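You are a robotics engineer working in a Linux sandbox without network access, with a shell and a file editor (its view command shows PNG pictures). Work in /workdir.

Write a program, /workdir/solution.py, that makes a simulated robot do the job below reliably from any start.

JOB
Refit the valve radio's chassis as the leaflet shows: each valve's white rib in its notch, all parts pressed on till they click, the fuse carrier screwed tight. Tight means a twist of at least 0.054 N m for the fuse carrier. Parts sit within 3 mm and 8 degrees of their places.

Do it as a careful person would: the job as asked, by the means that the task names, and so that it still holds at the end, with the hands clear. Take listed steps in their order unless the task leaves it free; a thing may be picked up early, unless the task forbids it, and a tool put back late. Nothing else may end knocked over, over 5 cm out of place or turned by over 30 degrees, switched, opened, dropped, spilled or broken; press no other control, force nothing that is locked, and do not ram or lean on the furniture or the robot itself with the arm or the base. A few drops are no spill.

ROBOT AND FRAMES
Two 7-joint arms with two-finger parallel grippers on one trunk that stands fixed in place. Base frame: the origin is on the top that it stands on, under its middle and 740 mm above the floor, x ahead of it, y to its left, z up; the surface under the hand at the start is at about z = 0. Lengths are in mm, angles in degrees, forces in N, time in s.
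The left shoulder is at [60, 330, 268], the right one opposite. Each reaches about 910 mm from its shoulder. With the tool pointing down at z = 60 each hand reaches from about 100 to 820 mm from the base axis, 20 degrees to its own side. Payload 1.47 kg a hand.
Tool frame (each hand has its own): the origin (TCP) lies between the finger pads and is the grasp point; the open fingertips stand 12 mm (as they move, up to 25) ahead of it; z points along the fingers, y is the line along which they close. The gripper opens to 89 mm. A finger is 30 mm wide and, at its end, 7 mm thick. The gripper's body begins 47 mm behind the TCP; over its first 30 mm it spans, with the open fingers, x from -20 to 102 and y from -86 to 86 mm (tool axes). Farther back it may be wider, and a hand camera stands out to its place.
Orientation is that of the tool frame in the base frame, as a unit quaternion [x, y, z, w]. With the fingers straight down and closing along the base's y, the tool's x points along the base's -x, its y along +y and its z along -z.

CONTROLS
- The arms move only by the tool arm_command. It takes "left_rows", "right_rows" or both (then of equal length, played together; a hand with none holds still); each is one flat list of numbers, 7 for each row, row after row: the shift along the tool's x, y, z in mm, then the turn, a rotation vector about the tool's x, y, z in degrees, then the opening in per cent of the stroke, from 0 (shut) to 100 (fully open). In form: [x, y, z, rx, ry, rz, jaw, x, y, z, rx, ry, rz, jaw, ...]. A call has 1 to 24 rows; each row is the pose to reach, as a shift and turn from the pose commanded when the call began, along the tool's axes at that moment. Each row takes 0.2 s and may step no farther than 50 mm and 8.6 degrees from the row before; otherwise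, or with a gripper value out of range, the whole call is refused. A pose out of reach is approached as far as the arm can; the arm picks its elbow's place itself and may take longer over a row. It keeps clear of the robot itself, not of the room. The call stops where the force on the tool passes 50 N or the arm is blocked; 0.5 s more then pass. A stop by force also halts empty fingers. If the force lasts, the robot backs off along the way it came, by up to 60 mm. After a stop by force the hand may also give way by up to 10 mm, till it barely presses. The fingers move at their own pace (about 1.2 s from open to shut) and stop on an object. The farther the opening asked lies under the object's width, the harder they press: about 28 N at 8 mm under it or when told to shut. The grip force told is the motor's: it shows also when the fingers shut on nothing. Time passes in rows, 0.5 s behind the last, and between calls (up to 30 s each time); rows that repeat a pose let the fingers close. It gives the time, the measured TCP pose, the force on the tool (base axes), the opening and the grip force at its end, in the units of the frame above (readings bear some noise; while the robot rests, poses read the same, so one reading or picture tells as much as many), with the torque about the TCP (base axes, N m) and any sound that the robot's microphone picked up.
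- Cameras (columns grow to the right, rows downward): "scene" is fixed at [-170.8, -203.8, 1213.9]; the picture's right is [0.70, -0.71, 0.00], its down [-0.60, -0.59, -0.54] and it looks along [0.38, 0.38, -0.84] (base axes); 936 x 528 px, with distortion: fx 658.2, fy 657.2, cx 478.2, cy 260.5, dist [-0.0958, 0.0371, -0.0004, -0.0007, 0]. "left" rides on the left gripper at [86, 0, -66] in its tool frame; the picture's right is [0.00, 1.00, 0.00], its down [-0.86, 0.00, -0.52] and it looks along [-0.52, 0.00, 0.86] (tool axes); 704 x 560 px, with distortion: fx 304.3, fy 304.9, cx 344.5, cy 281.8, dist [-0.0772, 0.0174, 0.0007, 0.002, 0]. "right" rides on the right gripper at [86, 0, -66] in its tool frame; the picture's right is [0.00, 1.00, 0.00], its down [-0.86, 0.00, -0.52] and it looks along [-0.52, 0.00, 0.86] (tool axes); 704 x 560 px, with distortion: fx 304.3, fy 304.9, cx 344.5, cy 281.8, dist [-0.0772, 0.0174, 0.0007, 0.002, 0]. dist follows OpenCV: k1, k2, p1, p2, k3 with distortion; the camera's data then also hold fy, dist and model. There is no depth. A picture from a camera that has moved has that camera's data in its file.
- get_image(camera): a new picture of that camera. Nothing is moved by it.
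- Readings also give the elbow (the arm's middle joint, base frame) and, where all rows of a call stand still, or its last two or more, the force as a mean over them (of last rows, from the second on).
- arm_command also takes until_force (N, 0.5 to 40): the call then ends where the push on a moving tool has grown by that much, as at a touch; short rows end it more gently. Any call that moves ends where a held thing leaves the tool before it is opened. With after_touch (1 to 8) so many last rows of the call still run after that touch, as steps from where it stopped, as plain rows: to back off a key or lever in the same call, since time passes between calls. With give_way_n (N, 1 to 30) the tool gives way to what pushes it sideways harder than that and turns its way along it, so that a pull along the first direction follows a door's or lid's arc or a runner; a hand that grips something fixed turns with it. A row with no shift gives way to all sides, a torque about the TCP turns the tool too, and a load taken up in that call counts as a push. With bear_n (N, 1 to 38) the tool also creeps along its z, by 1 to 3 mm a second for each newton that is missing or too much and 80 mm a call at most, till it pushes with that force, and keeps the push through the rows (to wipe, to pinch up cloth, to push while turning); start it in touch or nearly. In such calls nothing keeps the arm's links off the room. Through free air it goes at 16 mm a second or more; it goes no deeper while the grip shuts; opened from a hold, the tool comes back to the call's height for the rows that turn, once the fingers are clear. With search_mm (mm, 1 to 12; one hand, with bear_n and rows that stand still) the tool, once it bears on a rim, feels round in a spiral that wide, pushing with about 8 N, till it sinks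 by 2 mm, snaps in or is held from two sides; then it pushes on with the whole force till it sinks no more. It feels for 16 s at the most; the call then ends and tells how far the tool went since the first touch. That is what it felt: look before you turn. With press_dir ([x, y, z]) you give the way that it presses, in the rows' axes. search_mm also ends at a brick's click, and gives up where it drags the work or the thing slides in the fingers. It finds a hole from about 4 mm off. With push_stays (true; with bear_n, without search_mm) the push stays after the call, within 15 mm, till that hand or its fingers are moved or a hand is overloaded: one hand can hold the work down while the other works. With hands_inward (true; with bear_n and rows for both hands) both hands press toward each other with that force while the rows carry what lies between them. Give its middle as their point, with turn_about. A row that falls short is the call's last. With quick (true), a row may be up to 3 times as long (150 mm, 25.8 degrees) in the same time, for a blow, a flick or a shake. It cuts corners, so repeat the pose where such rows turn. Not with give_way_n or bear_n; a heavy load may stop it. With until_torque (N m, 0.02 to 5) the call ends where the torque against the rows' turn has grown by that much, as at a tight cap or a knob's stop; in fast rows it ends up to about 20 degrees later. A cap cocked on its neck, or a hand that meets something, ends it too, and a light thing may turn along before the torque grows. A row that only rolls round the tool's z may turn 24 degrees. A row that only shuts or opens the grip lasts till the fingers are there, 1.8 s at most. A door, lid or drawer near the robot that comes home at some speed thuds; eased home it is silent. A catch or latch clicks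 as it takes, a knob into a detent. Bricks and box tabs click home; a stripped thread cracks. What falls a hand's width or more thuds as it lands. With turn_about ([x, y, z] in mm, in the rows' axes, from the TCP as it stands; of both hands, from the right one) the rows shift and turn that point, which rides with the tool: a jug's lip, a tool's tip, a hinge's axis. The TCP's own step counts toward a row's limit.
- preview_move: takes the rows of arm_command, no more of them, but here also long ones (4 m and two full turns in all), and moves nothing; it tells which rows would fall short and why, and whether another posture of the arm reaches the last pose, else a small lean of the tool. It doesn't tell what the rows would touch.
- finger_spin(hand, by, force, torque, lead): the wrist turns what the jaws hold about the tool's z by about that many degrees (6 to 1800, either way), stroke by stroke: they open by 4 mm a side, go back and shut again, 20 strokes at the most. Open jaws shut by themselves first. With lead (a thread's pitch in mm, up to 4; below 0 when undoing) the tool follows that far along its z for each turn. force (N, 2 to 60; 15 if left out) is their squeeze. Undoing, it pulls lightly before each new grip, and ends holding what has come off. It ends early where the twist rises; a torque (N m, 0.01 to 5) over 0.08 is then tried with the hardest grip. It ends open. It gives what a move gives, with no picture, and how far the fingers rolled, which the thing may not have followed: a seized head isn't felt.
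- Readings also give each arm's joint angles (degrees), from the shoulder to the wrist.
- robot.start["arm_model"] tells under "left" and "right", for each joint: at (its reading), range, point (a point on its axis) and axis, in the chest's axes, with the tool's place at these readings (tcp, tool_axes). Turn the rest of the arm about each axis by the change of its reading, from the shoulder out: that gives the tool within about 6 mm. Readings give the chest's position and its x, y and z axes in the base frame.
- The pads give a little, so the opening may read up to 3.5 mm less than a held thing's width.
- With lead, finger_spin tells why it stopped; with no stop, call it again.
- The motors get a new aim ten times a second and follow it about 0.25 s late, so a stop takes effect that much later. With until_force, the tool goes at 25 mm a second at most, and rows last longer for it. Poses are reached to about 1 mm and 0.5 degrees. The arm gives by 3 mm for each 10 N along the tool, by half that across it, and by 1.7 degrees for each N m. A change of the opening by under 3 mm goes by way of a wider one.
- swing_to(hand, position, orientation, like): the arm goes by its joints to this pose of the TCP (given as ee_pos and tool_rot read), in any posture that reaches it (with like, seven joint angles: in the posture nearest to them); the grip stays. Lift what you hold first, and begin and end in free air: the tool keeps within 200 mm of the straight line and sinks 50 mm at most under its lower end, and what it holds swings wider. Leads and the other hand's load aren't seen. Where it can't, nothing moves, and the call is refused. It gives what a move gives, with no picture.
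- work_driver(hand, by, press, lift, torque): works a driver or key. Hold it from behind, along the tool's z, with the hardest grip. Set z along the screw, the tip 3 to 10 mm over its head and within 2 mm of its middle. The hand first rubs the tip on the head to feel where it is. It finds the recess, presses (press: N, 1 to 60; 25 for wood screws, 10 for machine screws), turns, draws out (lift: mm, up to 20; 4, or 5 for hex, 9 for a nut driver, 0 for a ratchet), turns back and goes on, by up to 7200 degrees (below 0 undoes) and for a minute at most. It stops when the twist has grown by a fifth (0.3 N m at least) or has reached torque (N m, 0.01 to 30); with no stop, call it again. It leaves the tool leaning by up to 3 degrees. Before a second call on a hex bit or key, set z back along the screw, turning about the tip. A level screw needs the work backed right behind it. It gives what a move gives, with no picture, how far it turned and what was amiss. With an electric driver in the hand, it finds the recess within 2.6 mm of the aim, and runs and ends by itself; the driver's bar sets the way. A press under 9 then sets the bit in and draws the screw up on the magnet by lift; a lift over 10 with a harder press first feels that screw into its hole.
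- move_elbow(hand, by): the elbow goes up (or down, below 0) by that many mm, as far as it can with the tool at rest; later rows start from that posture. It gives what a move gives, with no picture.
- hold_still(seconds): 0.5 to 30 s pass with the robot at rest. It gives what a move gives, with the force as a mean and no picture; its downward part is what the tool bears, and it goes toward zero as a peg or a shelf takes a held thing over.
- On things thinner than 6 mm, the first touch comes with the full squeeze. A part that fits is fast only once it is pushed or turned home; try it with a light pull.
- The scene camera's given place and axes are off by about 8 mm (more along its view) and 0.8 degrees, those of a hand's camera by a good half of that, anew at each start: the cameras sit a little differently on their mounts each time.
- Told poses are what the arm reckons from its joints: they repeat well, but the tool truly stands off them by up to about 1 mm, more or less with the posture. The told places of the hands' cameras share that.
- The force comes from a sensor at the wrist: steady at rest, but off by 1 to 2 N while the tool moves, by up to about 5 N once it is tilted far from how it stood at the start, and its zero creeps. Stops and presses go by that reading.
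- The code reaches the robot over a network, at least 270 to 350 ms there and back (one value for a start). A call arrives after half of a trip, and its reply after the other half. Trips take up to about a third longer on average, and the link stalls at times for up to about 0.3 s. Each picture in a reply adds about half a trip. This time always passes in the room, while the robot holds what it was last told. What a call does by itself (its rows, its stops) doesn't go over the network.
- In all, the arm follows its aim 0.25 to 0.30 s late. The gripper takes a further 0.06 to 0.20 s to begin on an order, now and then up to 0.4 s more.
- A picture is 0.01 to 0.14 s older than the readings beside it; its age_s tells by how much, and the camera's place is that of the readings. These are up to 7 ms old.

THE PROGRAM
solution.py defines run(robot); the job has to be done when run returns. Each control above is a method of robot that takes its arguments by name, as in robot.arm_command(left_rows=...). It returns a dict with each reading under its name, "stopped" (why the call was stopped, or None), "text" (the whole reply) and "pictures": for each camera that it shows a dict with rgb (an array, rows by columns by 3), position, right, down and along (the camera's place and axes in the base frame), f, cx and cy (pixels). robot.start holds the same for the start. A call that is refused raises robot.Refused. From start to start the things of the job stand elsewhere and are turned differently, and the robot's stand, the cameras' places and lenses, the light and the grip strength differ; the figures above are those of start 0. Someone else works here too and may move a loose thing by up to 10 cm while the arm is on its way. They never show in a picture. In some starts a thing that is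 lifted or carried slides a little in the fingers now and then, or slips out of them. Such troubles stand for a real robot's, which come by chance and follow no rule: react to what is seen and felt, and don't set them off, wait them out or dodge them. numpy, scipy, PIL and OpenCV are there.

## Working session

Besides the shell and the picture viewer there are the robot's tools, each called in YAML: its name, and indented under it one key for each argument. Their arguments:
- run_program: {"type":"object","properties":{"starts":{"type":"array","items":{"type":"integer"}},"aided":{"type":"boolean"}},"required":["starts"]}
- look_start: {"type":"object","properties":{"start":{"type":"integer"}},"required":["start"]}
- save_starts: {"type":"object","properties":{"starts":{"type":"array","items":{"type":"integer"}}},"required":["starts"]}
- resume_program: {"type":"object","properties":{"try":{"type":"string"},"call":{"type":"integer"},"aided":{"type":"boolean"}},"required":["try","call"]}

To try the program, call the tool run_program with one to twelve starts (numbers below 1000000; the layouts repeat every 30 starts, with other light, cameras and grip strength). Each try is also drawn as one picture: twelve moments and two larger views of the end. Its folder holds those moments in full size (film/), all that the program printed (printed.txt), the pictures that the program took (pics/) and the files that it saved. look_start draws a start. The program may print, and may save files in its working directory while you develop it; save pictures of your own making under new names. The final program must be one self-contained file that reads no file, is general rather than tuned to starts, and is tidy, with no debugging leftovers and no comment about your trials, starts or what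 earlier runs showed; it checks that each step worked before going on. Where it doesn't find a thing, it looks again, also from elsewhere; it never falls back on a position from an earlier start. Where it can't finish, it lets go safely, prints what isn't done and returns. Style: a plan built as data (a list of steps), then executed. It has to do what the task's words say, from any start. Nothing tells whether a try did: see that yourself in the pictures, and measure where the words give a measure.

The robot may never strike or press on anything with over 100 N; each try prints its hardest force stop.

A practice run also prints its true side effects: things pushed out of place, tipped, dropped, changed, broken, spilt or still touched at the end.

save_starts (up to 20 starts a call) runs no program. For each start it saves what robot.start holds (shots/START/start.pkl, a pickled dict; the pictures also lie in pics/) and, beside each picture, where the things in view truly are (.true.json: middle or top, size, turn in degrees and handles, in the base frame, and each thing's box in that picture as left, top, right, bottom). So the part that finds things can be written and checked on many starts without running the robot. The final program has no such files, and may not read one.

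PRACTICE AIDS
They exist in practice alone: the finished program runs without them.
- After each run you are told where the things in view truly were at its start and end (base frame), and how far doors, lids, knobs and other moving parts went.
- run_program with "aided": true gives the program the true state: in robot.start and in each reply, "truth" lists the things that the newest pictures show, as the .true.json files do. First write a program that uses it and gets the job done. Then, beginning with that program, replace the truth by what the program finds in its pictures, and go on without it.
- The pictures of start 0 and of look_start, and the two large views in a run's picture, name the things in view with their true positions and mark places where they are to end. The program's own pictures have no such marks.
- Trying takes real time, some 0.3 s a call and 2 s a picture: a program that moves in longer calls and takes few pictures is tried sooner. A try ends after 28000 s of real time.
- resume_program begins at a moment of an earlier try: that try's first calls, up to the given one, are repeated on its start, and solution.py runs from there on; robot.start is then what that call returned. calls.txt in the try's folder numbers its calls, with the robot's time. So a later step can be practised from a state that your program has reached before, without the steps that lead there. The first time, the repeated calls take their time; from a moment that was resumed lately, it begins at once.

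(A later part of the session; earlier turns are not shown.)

```bash
cd /workdir; wc -l src/*.py; cat src/a_head.py src/b_arm.py src/c_move.py
```

```text
    19 src/a_head.py
   197 src/b_arm.py
   214 src/c_move.py
   272 src/d_view.py
    45 src/e_room.py
    59 src/f_kinds.py
   318 src/g_parts.py
   183 src/h_bench.py
   191 src/i_plan.py
   143 src/j_scout.py
   282 src/k_job.py
    63 src/x_plan.py
   482 src/y_net.py
  2468 total
"""Refit the valve radio's chassis as the leaflet shows.

The job is the list PLAN. The hand cameras find the chassis and the loose parts; each part is then
picked up, brought over its place, pressed home and checked. Lengths are mm, angles degrees.
"""
import base64
import heapq
import itertools
import math
import re
import zlib
from collections import namedtuple
from dataclasses import dataclass, field

import cv2
import numpy as np
from scipy.optimize import least_squares
from scipy.spatial.transform import Rotation

# ---------------------------------------------------------------- geometry

UP = np.array([0.0, 0.0, 1.0])


def turn(axis, degrees):
    """Rotation matrices about a coordinate axis (0, 1 or 2)."""
    angle = np.radians(np.asarray(degrees, float))
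    i, j = (axis + 1) % 3, (axis + 2) % 3
    matrix = np.zeros(angle.shape + (3, 3))
    matrix[..., axis, axis] = 1
    matrix[..., i, i] = matrix[..., j, j] = np.cos(angle)
    matrix[..., j, i] = np.sin(angle)
    matrix[..., i, j] = -np.sin(angle)
    return matrix


def spin(vector):
    """The rotation matrix of a rotation vector in degrees."""
    return cv2.Rodrigues(np.radians(np.asarray(vector, float)))[0]


def spin_of(matrix):
    return Rotation.from_matrix(matrix).as_rotvec(degrees=True)


def length(vector):
    return np.linalg.norm(vector, axis=-1)


def unit(vector):
    return vector / np.maximum(length(vector), 1e-9)[..., None]


def wrap(degrees, period=360):
    return (degrees + period / 2) % period - period / 2


def bearing(vector):
    return np.degrees(np.arctan2(vector[..., 1], vector[..., 0]))


def tool_axes(yaw, pitch):
    """The tool pointing down, its camera toward yaw + 180, leaning about the closing axis."""
    return turn(2, yaw) @ turn(1, pitch + 180)


# ---------------------------------------------------------------- the arms' shape

HANDS = ("left", "right")
OTHER = {"left": "right", "right": "left"}
SHOULDER = {"left": np.array([60.0, 330, 268]), "right": np.array([60.0, -330, 268])}
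JOINT_SIGN = {"left": np.array([-1.0, 1, -1, -1, -1, 1, -1]), "right": np.array([1.0, 1, 1, -1, 1, 1, 1])}
JOINT_ZERO = np.array([0, 0, 0, 180.0, 0, 0, 0])
JOINT_LOW = np.array([-175.0, -116, -175, -3, -175, -95, -175])
JOINT_HIGH = np.array([175.0, 118, 175, 181, 175, 178, 175])
LINKS = (((0, 0, 0), 0), ((0, 0, 0), -90), ((0, -293, 0), 90), ((52.5, 0, 0), 90),
         ((77.5, -342.5, 0), 90), ((0, 0, 0), 90), ((76, 97, 0), -90))
FLANGE = 150.0
FULL_OPENING = 88.8

# Balls that cover the right arm: link, x, y, z in the link's frame, radius.
ARM_BALLS = np.array([
    (0, 0, 0, -240, 52), (0, 0, 0, -195, 48), (0, 0, 0, -150, 48), (0, 0, 0, -105, 48),
    (0, 0, 0, -55, 48), (0, 0, 0, 0, 52), (0, 0, 45, 0, 52), (0, 0, 88, 0, 50),
    (1, 0, -55, 88, 48), (1, 0, -115, 80, 48), (1, 0, -130, 10, 50), (1, 0, -175, 0, 48),
    (2, 0, 0, -65, 48), (2, 15, 0, -20, 48), (2, 52, 0, 0, 50), (2, 52, -50, 0, 50),
    (3, 0, 0, 80, 48), (3, 40, -50, 78, 42), (3, 75, -90, 60, 46), (3, 77, -88, 0, 46),
    (3, 77, -140, 0, 44), (3, 77, -190, 0, 44),
    (4, 0, 25, -110, 34), (4, 0, 60, -60, 32), (4, 0, 55, 0, 42), (4, 0, 0, 0, 44),
    (5, 35, 0, -10, 44), (5, 76, -25, 0, 44), (5, 76, 20, 0, 44), (5, 76, 60, 0, 42)], float)
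ARM_LINK = ARM_BALLS[:, 0].astype(int)
# Balls that cover the gripper's body and its camera: x, y, z in the tool frame, radius.
BODY_BALLS = np.array(
    [(x, y, -65, 18) for x in (-4, 16) for y in (-35, -12, 12, 35)]
    + [(0, y, z, 38) for y in (-14, 14) for z in (-100, -140)]
    + [(-46, y, z, 17) for y in (-9, 9) for z in (-92, -114)]
    + [(x, y, z, 15) for x, z in ((84, -82), (95, -76), (104, -96)) for y in (-10, 10)]
    + [(60, 0, -110, 14)], float)


def fingertip(opening):
    """How far the fingertips stand ahead of the TCP."""
    return -30.0 + math.sqrt(55.0 ** 2 - (opening / 2 - 9) ** 2)


def hand_balls(opening):
    """Balls that cover the whole gripper at this opening."""
    half, tip = opening / 2, fingertip(opening)
    finger = [(x, half + y, tip - z, 3.5) for x in (-11.5, -4, 4, 11.5)
              for y, z in ((3.5, 3.5), (8.5, 12))]
    finger += [(x, half + 8, tip - z, 4) for x in (-11, 11) for z in (23, 34)]
    finger += [(x, half + 9, tip - 46, 8) for x in (-7, 7)]
    finger += [(0, half + 26, tip - 60, 9), (0, 45 + 0.37 * opening, tip - 70 - 0.1 * opening, 9)]
    finger = np.array(finger + [(4, 13 + 0.3 * opening, -48, 11)])
    return np.r_[BODY_BALLS, finger, finger * (1, -1, 1, 1)]


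def link_frames(hand, joints):
    """Origins and axes of the seven links and of the tool, for any array of postures."""
    angles = np.asarray(joints, float) * JOINT_SIGN[hand] + JOINT_ZERO
    origin, axes, origins, frames = SHOULDER[hand], np.eye(3), [], []
    for i, (offset, twist) in enumerate(LINKS):
        origin = origin + axes @ np.array(offset, float)
        axes = axes @ turn(0, twist) @ turn(2, angles[..., i])
        origins.append(np.broadcast_to(origin, angles.shape[:-1] + (3,)))
        frames.append(axes)
    return np.stack(origins + [origin + FLANGE * axes[..., 2]], -2), np.stack(frames + [axes], -3)


def tool_pose(hand, joints):
    origins, frames = link_frames(hand, joints)
    return origins[..., 7, :], frames[..., 7, :, :]


def carry_balls(balls, position, axes):
    """Balls given in a frame, put into the base frame."""
    centres = position[..., None, :] + balls[:, :3] @ np.swapaxes(axes, -1, -2)
    return np.concatenate([centres, np.broadcast_to(balls[:, 3:], centres.shape[:-1] + (1,))], -1)


def arm_balls(hand, joints):
    origins, frames = link_frames(hand, joints)
    offsets = ARM_BALLS[:, 1:4].copy()
    if hand == "left":
        offsets[np.arange(len(offsets)), 1 + ARM_LINK % 2] *= -1
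    centres = origins[..., ARM_LINK, :] + (frames[..., ARM_LINK, :, :] @ offsets[..., None])[..., 0]
    return np.concatenate([centres, np.broadcast_to(ARM_BALLS[:, 4:], centres.shape[:-1] + (1,))], -1)


def ball_gap(some, others):
    """The least distance between two sets of balls."""
    a, b = some[..., :3], others[..., :3]
    squares = (a * a).sum(-1)[..., None] + (b * b).sum(-1)[..., None, :] - 2 * a @ np.swapaxes(b, -1, -2)
    return (np.sqrt(np.maximum(squares, 0)) - some[..., None, 3] - others[..., None, :, 3]).min((-1, -2))


def own_gap(arm, hand):
    """The least distance between the parts of one arm that can meet."""
    return np.min([ball_gap(hand, arm[..., :23, :]), ball_gap(arm[..., 22:, :], arm[..., :14, :]),
                   ball_gap(arm[..., 19:22, :], arm[..., :10, :])], 0)


def postures(hand, position, axes):
    """All postures that reach the given poses, over a grid of last joint angles (NaN: none)."""
    last = np.arange(-171.0, 172, 3)
    position, axes = position[..., None, :], axes[..., None, :, :]
    wrist_axes = axes @ turn(2, -last) @ turn(0, 90)
    reach = position - FLANGE * axes[..., 2] - wrist_axes @ np.array([76.0, 97, 0]) - SHOULDER[hand]
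    upper, fore, found = math.hypot(293, 52.5), math.hypot(342.5, 77.5), []
    with np.errstate(invalid="ignore", divide="ignore"):
        bend = np.arccos((length(reach) ** 2 - upper ** 2 - fore ** 2) / (2 * upper * fore))
        q4 = np.degrees(math.atan2(293, 52.5) + math.atan2(342.5, 77.5) - bend)
        elbow_axes = turn(0, 90) @ turn(2, q4)
        line3 = unit(np.array([52.5, 0, 293]) + elbow_axes @ np.array([77.5, -342.5, 0]))
        cos5 = -(elbow_axes[..., 1] * line3).sum(-1)
        side3 = -elbow_axes[..., 1] - cos5[..., None] * line3
        line = unit(reach)
        cos6 = (wrist_axes[..., 2] * line).sum(-1)
        side6 = unit(wrist_axes[..., 2] - cos6[..., None] * line)
        swivel = (-cos5 / length(side3) * cos6 / np.sqrt(1 - cos6 ** 2))[..., None]
        frame3 = np.stack([line3, unit(side3), np.cross(line3, unit(side3))], -2)
        for branch in (1, -1):
            side = swivel * side6 + branch * np.sqrt(1 - swivel ** 2) * np.cross(line, side6)
            top = np.stack([line, side, np.cross(line, side)], -1) @ frame3
            rest = np.swapaxes(top @ elbow_axes @ turn(0, 90), -1, -2) @ wrist_axes
            q5, q6 = np.arctan2(rest[..., 0, 2], -rest[..., 1, 2]), np.arctan2(rest[..., 2, 0], rest[..., 2, 1])
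            for flip in (1, -1):
                angles = (np.arctan2(flip * top[..., 1, 2], flip * top[..., 0, 2]),
                          flip * np.arccos(top[..., 2, 2].clip(-1, 1)),
                          np.arctan2(flip * top[..., 2, 1], -flip * top[..., 2, 0]),
                          np.radians(q4), q5, q6, np.radians(last) + 0 * q5)
                found.append((np.degrees(np.stack(angles, -1)) - JOINT_ZERO) * JOINT_SIGN[hand])
        found = np.concatenate(found, -2)
        found[~((found > JOINT_LOW + 3) & (found < JOINT_HIGH - 3)).all(-1)] = np.nan
    return found


def glide(hand, joints, shift, steps=4):
    """The postures along a straight move of the tool, by least joint motion (NaN: out of reach)."""
    joints = np.array(joints, float)
    start, axes = tool_pose(hand, joints)
    way = []
    for k in range(1, steps + 1):
        for _ in range(3):
            origins, frames = link_frames(hand, joints)
            hinges = frames[..., :7, :, 2] * JOINT_SIGN[hand][:, None]
            rates = np.concatenate([np.cross(hinges, origins[..., 7:, :] - origins[..., :7, :]), 200 * hinges], -1)
            error = np.concatenate([start + shift * k / steps - origins[..., 7, :],
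                                    100 * np.cross(frames[..., 7, :, :], axes, axis=-2).sum(-1)], -1)
            effort = np.linalg.solve(np.swapaxes(rates, -1, -2) @ rates + 20 * np.eye(6), error[..., None])
            joints = joints + np.degrees(rates @ effort)[..., 0].clip(-20, 20)
        good = (length(error) < 2) & ((joints > JOINT_LOW + 2) & (joints < JOINT_HIGH - 2)).all(-1)
        way.append(np.where(good[..., None], joints, np.nan))
    return np.stack(way, -2)


# ---------------------------------------------------------------- moving clear of the room

class Trouble(Exception):
    """A step did not go as planned."""


class NoWay(Trouble):
    """An arm finds no clear way to a posture."""


FELL_SHORT = "the arm fell short"
Prism = namedtuple("Prism", "x y half_x half_y yaw top rounding bottom lean")


def prism(centre, half, yaw, top, rounding=0.0, bottom=-1000.0, lean=0.0):
    """An obstacle whose footprint is a rectangle widened by a radius; it may lean along its own x."""
    return Prism(centre[0], centre[1], half[0], half[1], yaw, top, rounding, bottom, lean)


def prism_gaps(balls, prisms):
    """The distance of each ball from the nearest of the prisms."""
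    x, y, half_x, half_y, yaw, top, rounding, bottom, lean = np.asarray(prisms, np.float32).T
    balls = balls.astype(np.float32)
    cos, sin = np.cos(np.radians(yaw)), np.sin(np.radians(yaw))
    dx, dy, z = balls[..., 0:1] - x, balls[..., 1:2] - y, balls[..., 2:3]
    a, b = (abs(dx * cos + dy * sin - lean * z) - half_x) / np.hypot(1, lean), abs(dy * cos - dx * sin) - half_y
    side, above = beyond(a, b) - rounding, np.maximum(z - top, bottom - z)
    return beyond(side, above).min(-1) - balls[..., 3]


def beyond(a, b):
    """The distance from a corner, given those from its two faces."""
    return np.sqrt(np.maximum(a, 0) ** 2 + np.maximum(b, 0) ** 2) + np.minimum(np.maximum(a, b), 0)


def tool_gap(balls, prisms):
    """The room that a gripper has to spare among prisms on the table; its body wants more than its fingers."""
    gaps = np.minimum(prism_gaps(balls, prisms), balls[..., 2] - balls[..., 3])
    gaps[..., :len(BODY_BALLS)] -= 4
    return gaps.min(-1)


def posture_cost(joints):
    """How awkward a posture is: twisted, folded over at the wrist or near a joint's end."""
    room = np.minimum(joints - JOINT_LOW, JOINT_HIGH - joints)
    return (0.25 * abs(joints[..., 2]) + 0.25 * abs(joints[..., 4]) + 0.5 * np.maximum(10 - joints[..., 5], 0)
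            + np.maximum(15 - room, 0).sum(-1))


def swing_time(start, goal):
    return 1.5 + abs(goal - start).max(-1) / 55


class Arms:
    """Both arms: their last readings, straight moves, and swings that keep clear of the room."""

    def __init__(self, robot):
        self.robot = robot
        self.reply = robot.start
        self.aim = {hand: self.pose(hand) for hand in HANDS}
        self.jaw = {hand: FULL_OPENING for hand in HANDS}
        self.load = {hand: np.zeros((0, 4)) for hand in HANDS}
        self.trail = {hand: [self.joints(hand)] for hand in HANDS}
        self.sounds = []

    def pose(self, hand):
        return (np.array(self.reply[hand + "_ee_pos"], float),
                Rotation.from_quat(self.reply[hand + "_tool_rot"]).as_matrix())

    def joints(self, hand):
        return np.array(self.reply[hand + "_joint angles"], float)

    def opening(self, hand):
        return self.reply[hand + "_opening"]

    def balls(self, hand, joints=None, laden=True):
        """Balls that cover an arm with its gripper and load, as it stands or in another posture."""
        joints = self.joints(hand) if joints is None else joints
        gripper = np.r_[hand_balls(self.opening(hand)), self.load[hand][:None if laden else 0]]
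        return np.concatenate([arm_balls(hand, joints), carry_balls(gripper, *tool_pose(hand, joints))], -2)

    def note(self, hand, reply):
        """Take in the reply to a move; each sound is kept with where the arm was before and after."""
        before, self.reply = self.balls(hand), reply
        for sound in re.findall(r"\w+", " ".join(re.findall(r"heard: (.*)", reply["text"]))):
            self.sounds.append((sound, np.r_[before, self.balls(hand)]))
        return reply["stopped"]

    def astray(self, hand, shift, angle):
        (position, axes), (aimed_at, aimed_along) = self.pose(hand), self.aim[hand]
        return length(position - aimed_at) > shift or length(spin_of(axes.T @ aimed_along)) > angle

    def move(self, hand, position=None, axes=None, jaw=None, step=45.0, dwell=0, **options):
        """Go straight to a pose; returns why the move was stopped, or None."""
        self.jaw[hand] = self.jaw[hand] if jaw is None else min(max(jaw, 0.0), FULL_OPENING)
        position = self.aim[hand][0] if position is None else np.asarray(position, float)
        axes = self.aim[hand][1] if axes is None else axes
        while True:
            origin, frame = self.aim[hand]
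            change = np.r_[(position - origin) @ frame, spin_of(frame.T @ axes)]
            count = max(1, math.ceil(max(length(change[:3]) / step, length(change[3:]) / 8) - 1e-6))
            done = min(count, 24 - dwell)
            rows = [float(value) for k in [*range(1, done + 1)] + [done] * dwell
                    for value in (*(change * k / count), 100 * (self.jaw[hand] / FULL_OPENING))]
            stopped = self.note(hand, self.robot.arm_command(**{hand + "_rows": rows}, **options))
            change *= done / count
            self.aim[hand] = (origin + frame @ change[:3], frame @ spin(change[3:]))
            if not stopped and "bear_n" not in options and ("out of reach" in self.reply["text"] or self.astray(hand, 8, 4)):
                stopped = FELL_SHORT
            if stopped or "bear_n" in options or self.astray(hand, 1.5, 0.7):
                self.aim[hand] = self.pose(hand)
            if stopped or done == count:
                return stopped

    @staticmethod
    def gaps(hand, joints, obstacles, gripper, others):
        """Room to spare in these postures: to the obstacles, within the arm, to the other arm."""
        arm, tool = arm_balls(hand, joints), carry_balls(gripper, *tool_pose(hand, joints))
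        outer = np.minimum(prism_gaps(arm[..., 6:, :], obstacles).min(-1) - 10, tool_gap(tool, obstacles))
        return np.stack([outer, own_gap(arm, tool), ball_gap(np.concatenate([arm[..., 6:, :], tool], -2), others)], -1)

    def waypoints(self, hand, ends, scatter):
        """The two ends of a swing, and postures that it may go by."""
        shifted = [glide(hand, ends, np.array(shift))[:, -1]
                   for shift in ((0, 0, 90), (0, 0, 200), (-60, -60, 50), (70, 0, 60))]
        nodes = shifted + [ends + (q1, 0, 0, 0, 0, 0, 0) for q1 in (-20, 20)]
        for share, (q2, q4) in itertools.product((0, 0.25, 0.5, 0.75, 1), ((-10, 115), (-25, 125), (5, 100))):
            q1, q7 = ((1 - share, share) @ ends)[[0, 6]]
            nodes.append([(q1, q2, 0, q4, 0, 180 - q4 - q2, q7)])
        nodes.append(((0.65, 0.35), (0.35, 0.65)) @ shifted[1])
        nodes.append([(*node[:6], q7) for node in shifted[1] for q7 in ends[:, 6]])
        nodes = np.concatenate([ends, self.trail[hand][-10:]] + nodes)
        if scatter:
            random = np.random.default_rng(scatter)
            nodes = np.r_[nodes, ends[np.arange(150) % 2] + random.normal(0, scatter, (150, 7))]
        sound = ((nodes > JOINT_LOW + 2) & (nodes < JOINT_HIGH - 2)).all(-1)
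        return np.r_[ends, nodes[2:][sound[2:]]]

    def route(self, hand, goal, obstacles, barred=(), scatter=0):
        """Postures to swing through to the goal, or None where there is no clear way."""
        others, gripper = self.balls(OTHER[hand]), np.r_[hand_balls(self.opening(hand)), self.load[hand]]
        nodes = self.waypoints(hand, np.array([self.joints(hand), goal]), scatter)
        wanted = np.array([20.0, 30, 45])
        spare = self.gaps(hand, nodes, obstacles, gripper, others)
        usable = [i for i in range(len(nodes)) if i < 2 or (spare[i] >= wanted - (scatter > 0) * 10).all()]

        def clear(i, j):
            if any(abs(nodes[i] - a).max() < 8 and abs(nodes[j] - b).max() < 8 for a, b in barred):
                return False
            share = np.linspace(0, 1, 4 + int(abs(nodes[j] - nodes[i]).max() / 4))[:, None]
            way = (1 - share) * nodes[i] + share * nodes[j]
            track = tool_pose(hand, way)[0]
            line = unit(track[-1] - track[0])
            along = ((track - track[0]) @ line).clip(0, length(track[-1] - track[0]))
            if (length(track - track[0] - along[:, None] * line).max() > 175
                    or track[:, 2].min() < min(track[0, 2], track[-1, 2]) - 38):
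                return False
            need = np.minimum(wanted, np.minimum(spare[i] - 3 + 60 * share, spare[j] - 3 + 60 * (1 - share)))
            return (self.gaps(hand, way, obstacles, gripper, others) >= need).all()

        queue, reached = [(0.0, 0.0, (0,))], set()
        while queue:
            _, cost, path = heapq.heappop(queue)
            last = path[-1]
            if last in reached or (len(path) > 1 and not clear(path[-2], last)):
                continue
            if last == 1:
                return nodes[list(path[1:])]
            reached.add(last)
            for node in usable:
                if node not in reached:
                    total = cost + swing_time(nodes[last], nodes[node])
                    rest = 0 if node == 1 else swing_time(nodes[node], goal)
                    heapq.heappush(queue, (total + rest, total, path + (node,)))
        return self.route(hand, goal, obstacles, barred, scatter + 12) if scatter < 24 else None

    def swing(self, hand, goal, obstacles):
        """Bring an arm into a posture by way of free air."""
        barred = []
        for _ in range(6):
            if abs(self.joints(hand) - goal).max() < 0.3:
                return
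            way = self.route(hand, goal, obstacles, barred)
            if way is None:
                break
            for joints in way:
                position, axes = tool_pose(hand, joints)
                try:
                    stopped = self.note(hand, self.robot.swing_to(
                        hand=hand, position=position.tolist(), like=joints.tolist(),
                        orientation=Rotation.from_matrix(axes).as_quat().tolist()))
                except self.robot.Refused:
                    barred.append((self.joints(hand), joints))
                    break
                self.aim[hand] = self.pose(hand) if stopped else (position, axes)
                if stopped:
                    raise Trouble(f"the {hand} arm's swing was stopped: {stopped}")
                self.trail[hand].append(joints)
            else:
                return
        raise NoWay(f"the {hand} arm finds no clear way")

    def settle(self, hand, positions, axes, obstacles, gripper, others, room=22, ranks=(0, 3, 7, 12, 20)):
        """For each pose the handiest clear posture and its cost (infinite: there is none)."""
        found = postures(hand, positions, axes)
        costs = np.nan_to_num(posture_cost(found) + 2 * swing_time(self.joints(hand), found), nan=np.inf)
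        order = np.argsort(costs, -1)[:, ranks]
        found, costs = np.take_along_axis(found, order[..., None], 1), np.take_along_axis(costs, order, 1)
        real = np.isfinite(costs)
        if real.any():
            spare = self.gaps(hand, found[real], obstacles, gripper, others)
            costs[real] += np.where((spare >= (room, 30, 45)).all(-1),
                                    np.maximum((22, 60, 80) - spare, 0) @ (1, 0.4, 0.2), np.inf)
        return found[np.arange(len(found)), costs.argmin(-1)], costs.min(-1)
```

```bash
cd /workdir; cat src/d_view.py src/e_room.py src/f_kinds.py
```

```text
# ---------------------------------------------------------------- pictures

class View:
    """One picture with its camera, and the balls that may stand in front of things."""

    def __init__(self, camera, picture, screens, mount=np.zeros(6)):
        self.camera, self.rgb = camera, picture["rgb"]
        self.size = np.array(self.rgb.shape[1::-1])
        self.focal, self.centre = np.array([picture["f"], picture["fy"]]), np.array([picture["cx"], picture["cy"]])
        self.lens = np.array(picture["dist"], float)
        axes = np.array([picture["right"], picture["down"], picture["along"]], float).T
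        self.told = (np.array(picture["position"], float), Rotation.from_matrix(axes).as_matrix())
        self.correct(mount)
        self.smooth = cv2.GaussianBlur(self.rgb, (0, 0), 0.6)
        self.robot_depth = self.cover(screens)

    def correct(self, offset):
        """Shift and turn the camera from its told place, in its own axes."""
        self.position, self.axes = self.told[0] + self.told[1] @ offset[:3], self.told[1] @ spin(offset[3:])

    def project(self, points):
        """Pixels of points; what lies behind or far beside the camera lands outside the picture."""
        local = (points - self.position) @ self.axes
        depth = np.maximum(local[..., 2], np.hypot(local[..., 0], local[..., 1]) / 2.2 + 1e-3)
        x, y = local[..., 0] / depth, local[..., 1] / depth
        k1, k2, p1, p2 = self.lens[:4]
        r2 = x * x + y * y
        radial = 1 + r2 * (k1 + k2 * r2)
        return self.centre + self.focal * np.stack([x * radial + 2 * p1 * x * y + p2 * (r2 + 2 * x * x),
                                                    y * radial + 2 * p2 * x * y + p1 * (r2 + 2 * y * y)], -1)

    def rays(self, pixels):
        flat = ((np.asarray(pixels, float) - self.centre) / self.focal).reshape(-1, 1, 2)
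        flat = cv2.undistortPointsIter(flat, np.eye(3), self.lens, None, None, (cv2.TERM_CRITERIA_COUNT, 20, 0))
        return unit(np.c_[flat[:, 0], np.ones(len(flat))] @ self.axes.T).reshape(np.shape(pixels)[:-1] + (3,))

    def on_level(self, pixels, height):
        """Where the pixels' rays meet a level plane."""
        rays = self.rays(pixels)
        return self.position + rays * ((height - self.position[2]) / np.minimum(rays[..., 2], -0.05))[..., None]

    def outline(self, points):
        return cv2.convexHull(self.project(points).astype(np.float32))[:, 0]

    def cover(self, balls):
        """For each pixel, the distance of the nearest ball that covers it."""
        depth = np.full(self.rgb.shape[:2], 60000, np.uint16)
        offsets = balls[:, :3] - self.position
        ahead = offsets @ self.axes[:, 2] > np.maximum(0.3 * length(offsets), 0.7 * balls[:, 3])
        for i in sorted(np.flatnonzero(ahead), key=lambda i: -length(offsets[i])):
            sight = unit(offsets[i])
            side = unit(np.cross(sight, self.axes[:, 0] + 0.01))
            rim = balls[i, :3] + circle(1.05 * balls[i, 3] + 3, 0, 12) @ np.array([side, np.cross(sight, side), sight])
            cv2.fillConvexPoly(depth, self.outline(rim).round().astype(np.int32), float(length(offsets[i])))
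        return depth

    def sees(self, points, margin=3):
        """Which points lie in the picture with none of the robot before them, and their pixels."""
        pixels = self.project(points)
        inside = ((pixels > margin) & (pixels < self.size - 1 - margin)).all(-1)
        column, row = np.moveaxis(pixels.round().clip(0, self.size - 1).astype(int), -1, 0)
        return inside & (self.robot_depth[row, column] > length(points - self.position)), pixels


def circle(radius, height, count):
    angle = np.linspace(0, 2 * np.pi, count, endpoint=False)
    return np.stack([radius * np.cos(angle), radius * np.sin(angle), np.full(count, float(height))], -1)


def sample(image, pixels):
    """The image's values at any array of pixels."""
    grid = pixels.astype(np.float32).reshape(-1, pixels.shape[-2] if pixels.ndim > 1 else 1, 2)
    values = cv2.remap(image, grid, None, cv2.INTER_LINEAR, borderMode=cv2.BORDER_REPLICATE)
    return values.reshape(pixels.shape[:-1] + image.shape[2:]).astype(np.float32)


def hidden(eye, points, prisms):
    """Which points some of the prisms hide from an eye."""
    offsets = eye - points
    steps = np.minimum(np.arange(6, 160, 11.0), length(offsets)[..., None] - 1)[..., None]
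    way = points[..., None, :] + steps * unit(offsets)[..., None, :]
    return (prism_gaps(np.concatenate([way, 0 * steps], -1), prisms) < -0.5).any(-1)


def level_grid(low, high, step, height):
    """Points of a level plane; rows run along y and columns along x."""
    x, y = np.meshgrid(np.arange(low[0], high[0], step), np.arange(low[1], high[1], step))
    return np.stack([x, y, np.full(x.shape, float(height))], -1)


def tone(rgb):
    return np.log(np.asarray(rgb, np.float32) + 12)


def slopes(function, values):
    """A function's value and its derivatives by each of its arguments."""
    middle = function(values)
    return middle, np.stack([(function(values + 0.01 * step) - middle) / 0.01 for step in np.eye(len(values))], -1)


# ---------------------------------------------------------------- the chassis

PLATE_HALF, PLATE_TOP, PLATE_GREY, WOOD = (175.0, 107.5), 45.0, (102, 100, 91), (115, 85, 50)
Patch = namedtuple("Patch", "centre half height colour around")
# The painted patches of the chassis: rectangles have two half sizes, discs a radius.
PATCHES = [Patch((0, 0), (174.0, 106.6), 43.4, PLATE_GREY, (78, 62, 44)),
           Patch((69.6, -40), (92.7, 15.2), 48, (170, 150, 100), (50, 40, 30)),
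           *(Patch(centre, radius, PLATE_TOP, colour, PLATE_GREY) for centre, radius, colour in (
               ((-135, 75), 22.5, (36, 32, 28)), ((-72, 75), 22.5, (150, 143, 135)),
               ((-135, 12), 23.5, (105, 38, 31)), ((-15, 12), 23.5, (138, 100, 38)), ((105, 12), 23.5, (57, 70, 94)),
               ((-148, -62), 15, (47, 86, 51)), ((-103, -62), 15, (161, 132, 35)), ((-58, -62), 15, (84, 52, 93))))]
TRANSFORMER = ((128, 76), (39, 25))


def patch_edge(patch):
    """Points along a patch's edge, with the outward direction at each."""
    if np.isscalar(patch.half):
        outward = circle(1, 0, int(1.2 * patch.half))
        return (*patch.centre, patch.height) + patch.half * outward, outward
    points, outward = [], []
    for axis, sign in itertools.product((0, 1), (1, -1)):
        for along in np.linspace(6 - patch.half[1 - axis], patch.half[1 - axis] - 6, int(patch.half[1 - axis] / 5)):
            points.append(np.eye(3)[axis] * sign * patch.half[axis] + np.eye(3)[1 - axis] * along)
            outward.append(np.eye(3)[axis] * sign)
    return (*patch.centre, patch.height) + np.array(points), np.array(outward)


def chassis_picture(yaw, step, reach):
    """The empty chassis on the table as seen from above, and the pixels that count."""
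    spots = level_grid((-reach, -reach), (reach + 1, reach + 1), step, 0) @ turn(2, yaw)
    picture = np.tile(tone(WOOD), spots.shape[:2] + (1,))
    for patch in PATCHES + [Patch(*TRANSFORMER, 0, (50, 36, 30), None)]:
        offsets = spots[..., :2] - patch.centre
        picture[length(offsets) < patch.half if np.isscalar(patch.half)
                else (abs(offsets) < patch.half).all(-1)] = tone(patch.colour)
    return picture, (abs(spots[..., :2]) < np.add(PLATE_HALF, 12)).all(-1)


def hues(tones):
    """Colour apart from brightness, and a little of the brightness."""
    return tones @ np.array([[0.7, 0.4, 0.2], [0, -0.8, 0.2], [-0.7, 0.4, 0.2]], np.float32)


def mosaic(views, grid):
    """The tones of a level grid of points, averaged over the pictures, and where they were seen."""
    total, weights = np.zeros(grid.shape, np.float32), np.zeros(grid.shape[:2], np.float32)
    for view in views:
        (seen, pixels), offsets = view.sees(grid), grid - view.position
        weight = seen * (view.focal[0] * offsets[..., 2] / length(offsets) ** 2) ** 4
        total += weight[..., None] * tone(sample(cv2.GaussianBlur(view.smooth, (0, 0), 1), pixels))
        weights += weight
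    return total / np.maximum(weights, 1e-9)[..., None], weights > 0.004


def match_chassis(views):
    """The best match of the chassis in some pictures: score, x, y, yaw."""
    step, reach, best = 6.0, 216, (0.0, 0, 0, 0)
    grid = level_grid((-100, -550), (730, 950), step, PLATE_TOP)
    picture, seen = mosaic(views, grid)
    if seen.sum() < 2000:
        return best
    picture = hues(picture)
    weight = seen.astype(np.float32)
    picture = (picture - picture[seen].mean(0)) * weight[..., None]
    energy = (picture ** 2).sum(-1)

    def correlate(image, kernel):
        return cv2.matchTemplate(image, kernel, cv2.TM_CCORR)

    for yaw in range(0, 360, 5):
        model, counts = chassis_picture(yaw, step, reach)
        model, counts = hues(model), counts.astype(np.float32)
        model = (model - model[counts > 0].mean(0)) * counts[..., None]
        area = np.maximum(correlate(weight, counts), 1)
        sums = [(correlate(picture[..., c], counts), correlate(weight, model[..., c])) for c in range(3)]
        joint = correlate(picture, model) - sum(a * b for a, b in sums) / area
        spread = correlate(energy, counts) - sum(a * a for a, _ in sums) / area
        score = joint / np.sqrt(np.maximum(spread, 5) * (model ** 2).sum())
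        row, column = np.unravel_index(score.argmax(), score.shape)
        best = max(best, (score[row, column], *(grid[row, column, :2] + reach), yaw))
    return best


class Chassis:
    """The chassis' place and the hand cameras' seats on their mounts, refined by every picture of it."""

    MOUNT = np.array([3.3, 3.3, 6.5, 0.35, 0.35, 0.35])
    ARM_ERROR = np.array([0.5, 0.5, 0.4, 0.1, 0.1, 0.1])
    CREEP = np.r_[np.zeros(12), 0.03, 0.03, 0, 0.005]
    SLOTS = {"left": slice(0, 6), "right": slice(6, 12)}

    def __init__(self):
        self.state = np.zeros(16)
        self.spread = np.diag(np.r_[self.MOUNT, self.MOUNT, np.ones(4)] ** 2)
        edges = [patch_edge(patch) for patch in PATCHES]
        self.points, self.outward = (np.concatenate(each) for each in zip(*edges))
        self.contrast = np.concatenate([np.tile(np.subtract(patch.around, patch.colour), (len(points), 1))
                                        for patch, (points, _) in zip(PATCHES, edges)])

    def guess(self, x, y, yaw):
        self.state[12:] = x, y, 0, yaw
        self.spread[12:], self.spread[:, 12:] = 0, 0
        self.spread[12:, 12:] = np.diag(np.array([6, 6, 0.3, 2]) ** 2)

    @property
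    def yaw(self):
        return self.state[15]

    def place(self, points):
        """Points given in the chassis' frame, in the base frame."""
        return self.state[12:15] + np.asarray(points, float) @ turn(2, self.yaw).T

    def mount(self, camera):
        return self.state[self.SLOTS[camera]] if camera in HANDS else np.zeros(6)

    def fit(self, view, mounted):
        """Refine by the edges in a hand's picture; returns how many edge points were due and how many fit."""
        links = np.zeros((10, 22))
        links[:6, self.SLOTS[view.camera]] = links[:6, 16:] = np.eye(6)
        links[6:, 12:16] = np.eye(4)
        prior = np.r_[self.state, np.zeros(6)]
        spread = np.zeros((22, 22))
        spread[:16, :16], spread[16:, 16:] = self.spread + np.diag(self.CREEP ** 2), np.diag(self.ARM_ERROR ** 2)

        def placed(values, points=self.points):
            view.correct(values[:6])
            return values[6:9] + points @ turn(2, values[9]).T

        state = prior
        doubt = np.sqrt(np.diag(links @ spread @ links.T))
        for window in (12, 9, 6, 4, 3, 2, 2)[0 if doubt.max() > 2.5 else 2:]:
            pixels, rates = slopes(lambda values: view.project(placed(values)), links @ state)
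            along, across = (view.project(placed(links @ state, self.points + step)) - pixels
                             for step in (np.cross(UP, self.outward), self.outward))
            normals = unit(along[:, ::-1] * (1, -1))
            normals *= np.sign((normals * across).sum(-1))[:, None]
            points = placed(links @ state)
            due = (view.sees(points, window + 2)[0] & ((normals * across).sum(-1) > 0.3)
                   & ~hidden(view.position, points, mounted))
            if due.sum() < 40:
                view.correct(self.mount(view.camera))
                return int(due.sum()), 0
            shifts, found = edge_shifts(view.smooth, pixels, normals, self.contrast, window)
            found &= due
            rates, start = np.einsum("ni,nij->nj", normals, rates)[found] @ links, state
            for _ in range(4):
                misses = shifts[found] - rates @ (state - start)
                weights = 1 / (0.4 + window / 10) ** 2 / (1 + (misses / (0.2 * window + 0.1)) ** 2)
                information = np.linalg.inv(spread) + rates.T @ (weights[:, None] * rates)
                state = prior + np.linalg.solve(information, rates.T @ (weights * (shifts[found] + rates @ (start - prior))))
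        good = int((abs(misses) < 0.8).sum())
        if good < max(40, 0.45 * due.sum()):
            view.correct(self.mount(view.camera))
            return int(due.sum()), 0
        self.state, self.spread = state[:16], np.linalg.inv(information)[:16, :16]
        view.correct((links @ state)[:6])
        return int(due.sum()), good


def edge_shifts(image, pixels, normals, contrast, window):
    """How far along each normal an edge of the expected colour contrast lies, and whether there is one."""
    steps = np.arange(-window - 0.75, window + 0.8, 0.25)
    profile = sample(image, pixels[:, None] + normals[:, None] * steps[:, None])
    change = profile[:, 6:] - profile[:, :-6]
    wanted = (change * unit(contrast)[:, None]).sum(-1)
    strength = wanted - 0.7 * np.sqrt(np.maximum((change ** 2).sum(-1) - wanted ** 2, 0))
    peak = strength.argmax(1)
    inner = peak.clip(1, strength.shape[1] - 2)
    before, at, after = (wanted[np.arange(len(peak)), inner + k] for k in (-1, 0, 1))
    fine = (0.5 * (before - after) / np.minimum(before - 2 * at + after, -1e-4)).clip(-2, 2)
    return steps[3:-3][inner] + 0.25 * fine, (peak == inner) & (strength.max(1) > 0.05 * length(contrast))

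# ---------------------------------------------------------------- the room

MAST = [prism((0, 0), (0, 0), 0, 62, 50), prism((-19, 0), (91, 30), 0, 106, bottom=84),
        prism((-5, 0), (30, 25), 0, 90), prism((19, 0), (3, 0), 0, 1000, 19, 100, -0.23)]
ARM_FEET = [each for x, y, _ in SHOULDER.values()
            for each in (prism((x, y), (0, 0), 0, 14, 64), prism((x - 70, y), (30, 25), 0, 70))]
LEAFLET_HALF, LEAFLET_RISE = 210.0, np.array([152.0, 0, 267])


def find_leaflet(views, near):
    """Score, middle of the foot and yaw of the leaning leaflet, by its white margin."""
    rise, reach = unit(LEAFLET_RISE), length(LEAFLET_RISE)
    border = [(across, up, 0, sign) for across in np.linspace(-195, 195, 14) for up, sign in ((0, -1), (reach, 1))]
    border += [(sign * LEAFLET_HALF, up, sign, 0) for up in np.linspace(15, reach - 15, 10) for sign in (-1, 1)]
    border, frame = np.array(border), np.array([(0, 1, 0), rise])
    best = np.array([500.0, near, 0])
    for spans, step, band in (((130, 220, 12), (10, 10, 3), 9), ((12, 12, 3), (3, 3, 1), 4), ((3, 3, 1), (1, 1, 0.5), 3)):
        tries = best + np.array(list(itertools.product(*(np.arange(-a, a + 0.1, b) for a, b in zip(spans, step)))))
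        total, count = np.zeros((2, len(tries), len(border)), np.float32)
        for view in views:
            white = cv2.GaussianBlur(tone(view.smooth.min(-1)), (0, 0), band / 5)
            (seen, inner), (also, outer) = (
                view.sees((border[:, :2] + side * border[:, 2:]) @ frame @ turn(2, -tries[:, 2])
                          + (tries * (1, 1, 0))[:, None]) for side in (-band, band))
            seen &= also
            total += seen * (sample(white, inner) - sample(white, outer)).clip(-0.3, 0.5)
            count += seen
        scores = (total / (count + 0.3)).mean(-1)
        best = tries[scores.argmax()]
    return (scores.max(), *best)


def table_edge(views, axis, span, start):
    """How far the wood is seen to reach along x or y from a start, and whether it ends there."""
    low, high = np.zeros(2), np.zeros(2)
    low[axis], high[axis], (low[1 - axis], high[1 - axis]) = start, start + 700, span
    tones, seen = mosaic(views, level_grid(low, high, 4, 0))
    warmth = np.moveaxis(np.where(seen, tones[..., 0] - tones[..., 2], np.nan), 1 - axis, 0)
    known = np.cumprod(np.isfinite(warmth).sum(1) >= 10).sum()
    if known < 12:
        return start, False
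    warmth = np.nanpercentile(warmth[:known], 60, axis=1)
    bare = np.convolve(warmth < np.median(warmth[:10]) - 0.2, np.ones(3), "valid") == 3
    return start + 4.0 * (bare.argmax() if bare.any() else known), bool(bare.any())

# ---------------------------------------------------------------- the parts

@dataclass(frozen=True)
class Kind:
    """A kind of part in its own frame: z up from its foot, x toward its rib or across a flat side."""
    name: str
    profile: tuple          # pairs of height and radius; for a box, of height and half size along x
    floor: float = 0.0      # the fingertips stay above this height
    entry: float = 0.0      # how far above its seat it may first touch
    breadth: float = 0.0    # a box's half size along y
    symmetry: int = 0       # how many turns about z look alike; 0 for a round part

    @property
    def height(self):
        return self.profile[-1][0]

    @property
    def radius(self):
        return max(radius for _, radius in self.profile)

    @property
    def keyed(self):
        return self.symmetry == 1

    def waist(self):
        """Heights, a millimetre apart, at which it is at its widest."""
        heights = np.arange(self.height)
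        return heights[np.interp(heights, *zip(*self.profile)) > self.radius - 0.8]

    def rings(self, count=24):
        """Its surface as level rings of points."""
        if not self.breadth:
            return np.array([circle(radius, height, count) for height, radius in self.profile])
        square = circle(1, 0, count)
        square /= abs(square).max(-1, keepdims=True)
        return np.array([square * (radius, self.breadth, 0) + height * UP for height, radius in self.profile])

    def balls(self):
        radius = math.hypot(self.radius, self.breadth)
        count = math.ceil(self.height / radius)
        return np.array([(0, 0, z, 1.1 * radius) for z in (np.arange(count) + 0.5) * self.height / count])


RIB_RADIUS = 13.9
VALVE_BASE = ((0, 12.3), (19.9, 12.3))
SMALL_VALVE = VALVE_BASE + ((20, 13), (26, 14.3), (54, 14.3), (65, 8.5), (68, 3.6), (76, 3.4))
KNOB = Kind("brown knob", ((0, 14), (17.5, 14), (20, 11.5)), 5, 13)
COILS = [Kind(colour + " coil", ((0, 10.5), (36, 10.5)), 14, 19) for colour in ("purple", "yellow", "green")]
LINK = Kind("white voltage link", ((0, 7), (24, 7)), 11, 9, 12, 2)
FUSE = Kind("fuse carrier", ((0, 4.5), (11.9, 4.5), (12, 9.5), (26.5, 9.5), (28, 8)), 14, 10)
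CAPACITOR = Kind("orange capacitor", ((0, 12.3), (56.5, 12.3), (58, 11)), 24, 13)
FILTER = Kind("square filter can", ((0, 15.5), (52, 15.5)), 18, 41, 15.5, 4)
BLUE, GOLD, RED = (Kind(colour + " valve", SMALL_VALVE, 28, 11, 0, 1) for colour in ("blue", "gold", "red"))
SILVER = Kind("silver valve", VALVE_BASE + ((20, 14), (26, 16.5), (74, 16.5), (85, 11), (92, 2)), 36, 11, 0, 1)
BLACK = Kind("black valve", VALVE_BASE + ((20, 13), (57, 20.5), (61, 20.5), (74, 13.6), (86, 13), (93, 8.5), (96, 1)), 46, 11, 0, 1)
CAN = Kind("screening can", ((0, 19.5), (64, 19.5)), 36, 77)
BLOCK = Kind("wooden block", ((0, 22), (12, 22)), breadth=22, symmetry=4)
KINDS = [KNOB, *COILS, LINK, FUSE, CAPACITOR, FILTER, BLUE, GOLD, RED, SILVER, BLACK, CAN, BLOCK]
```

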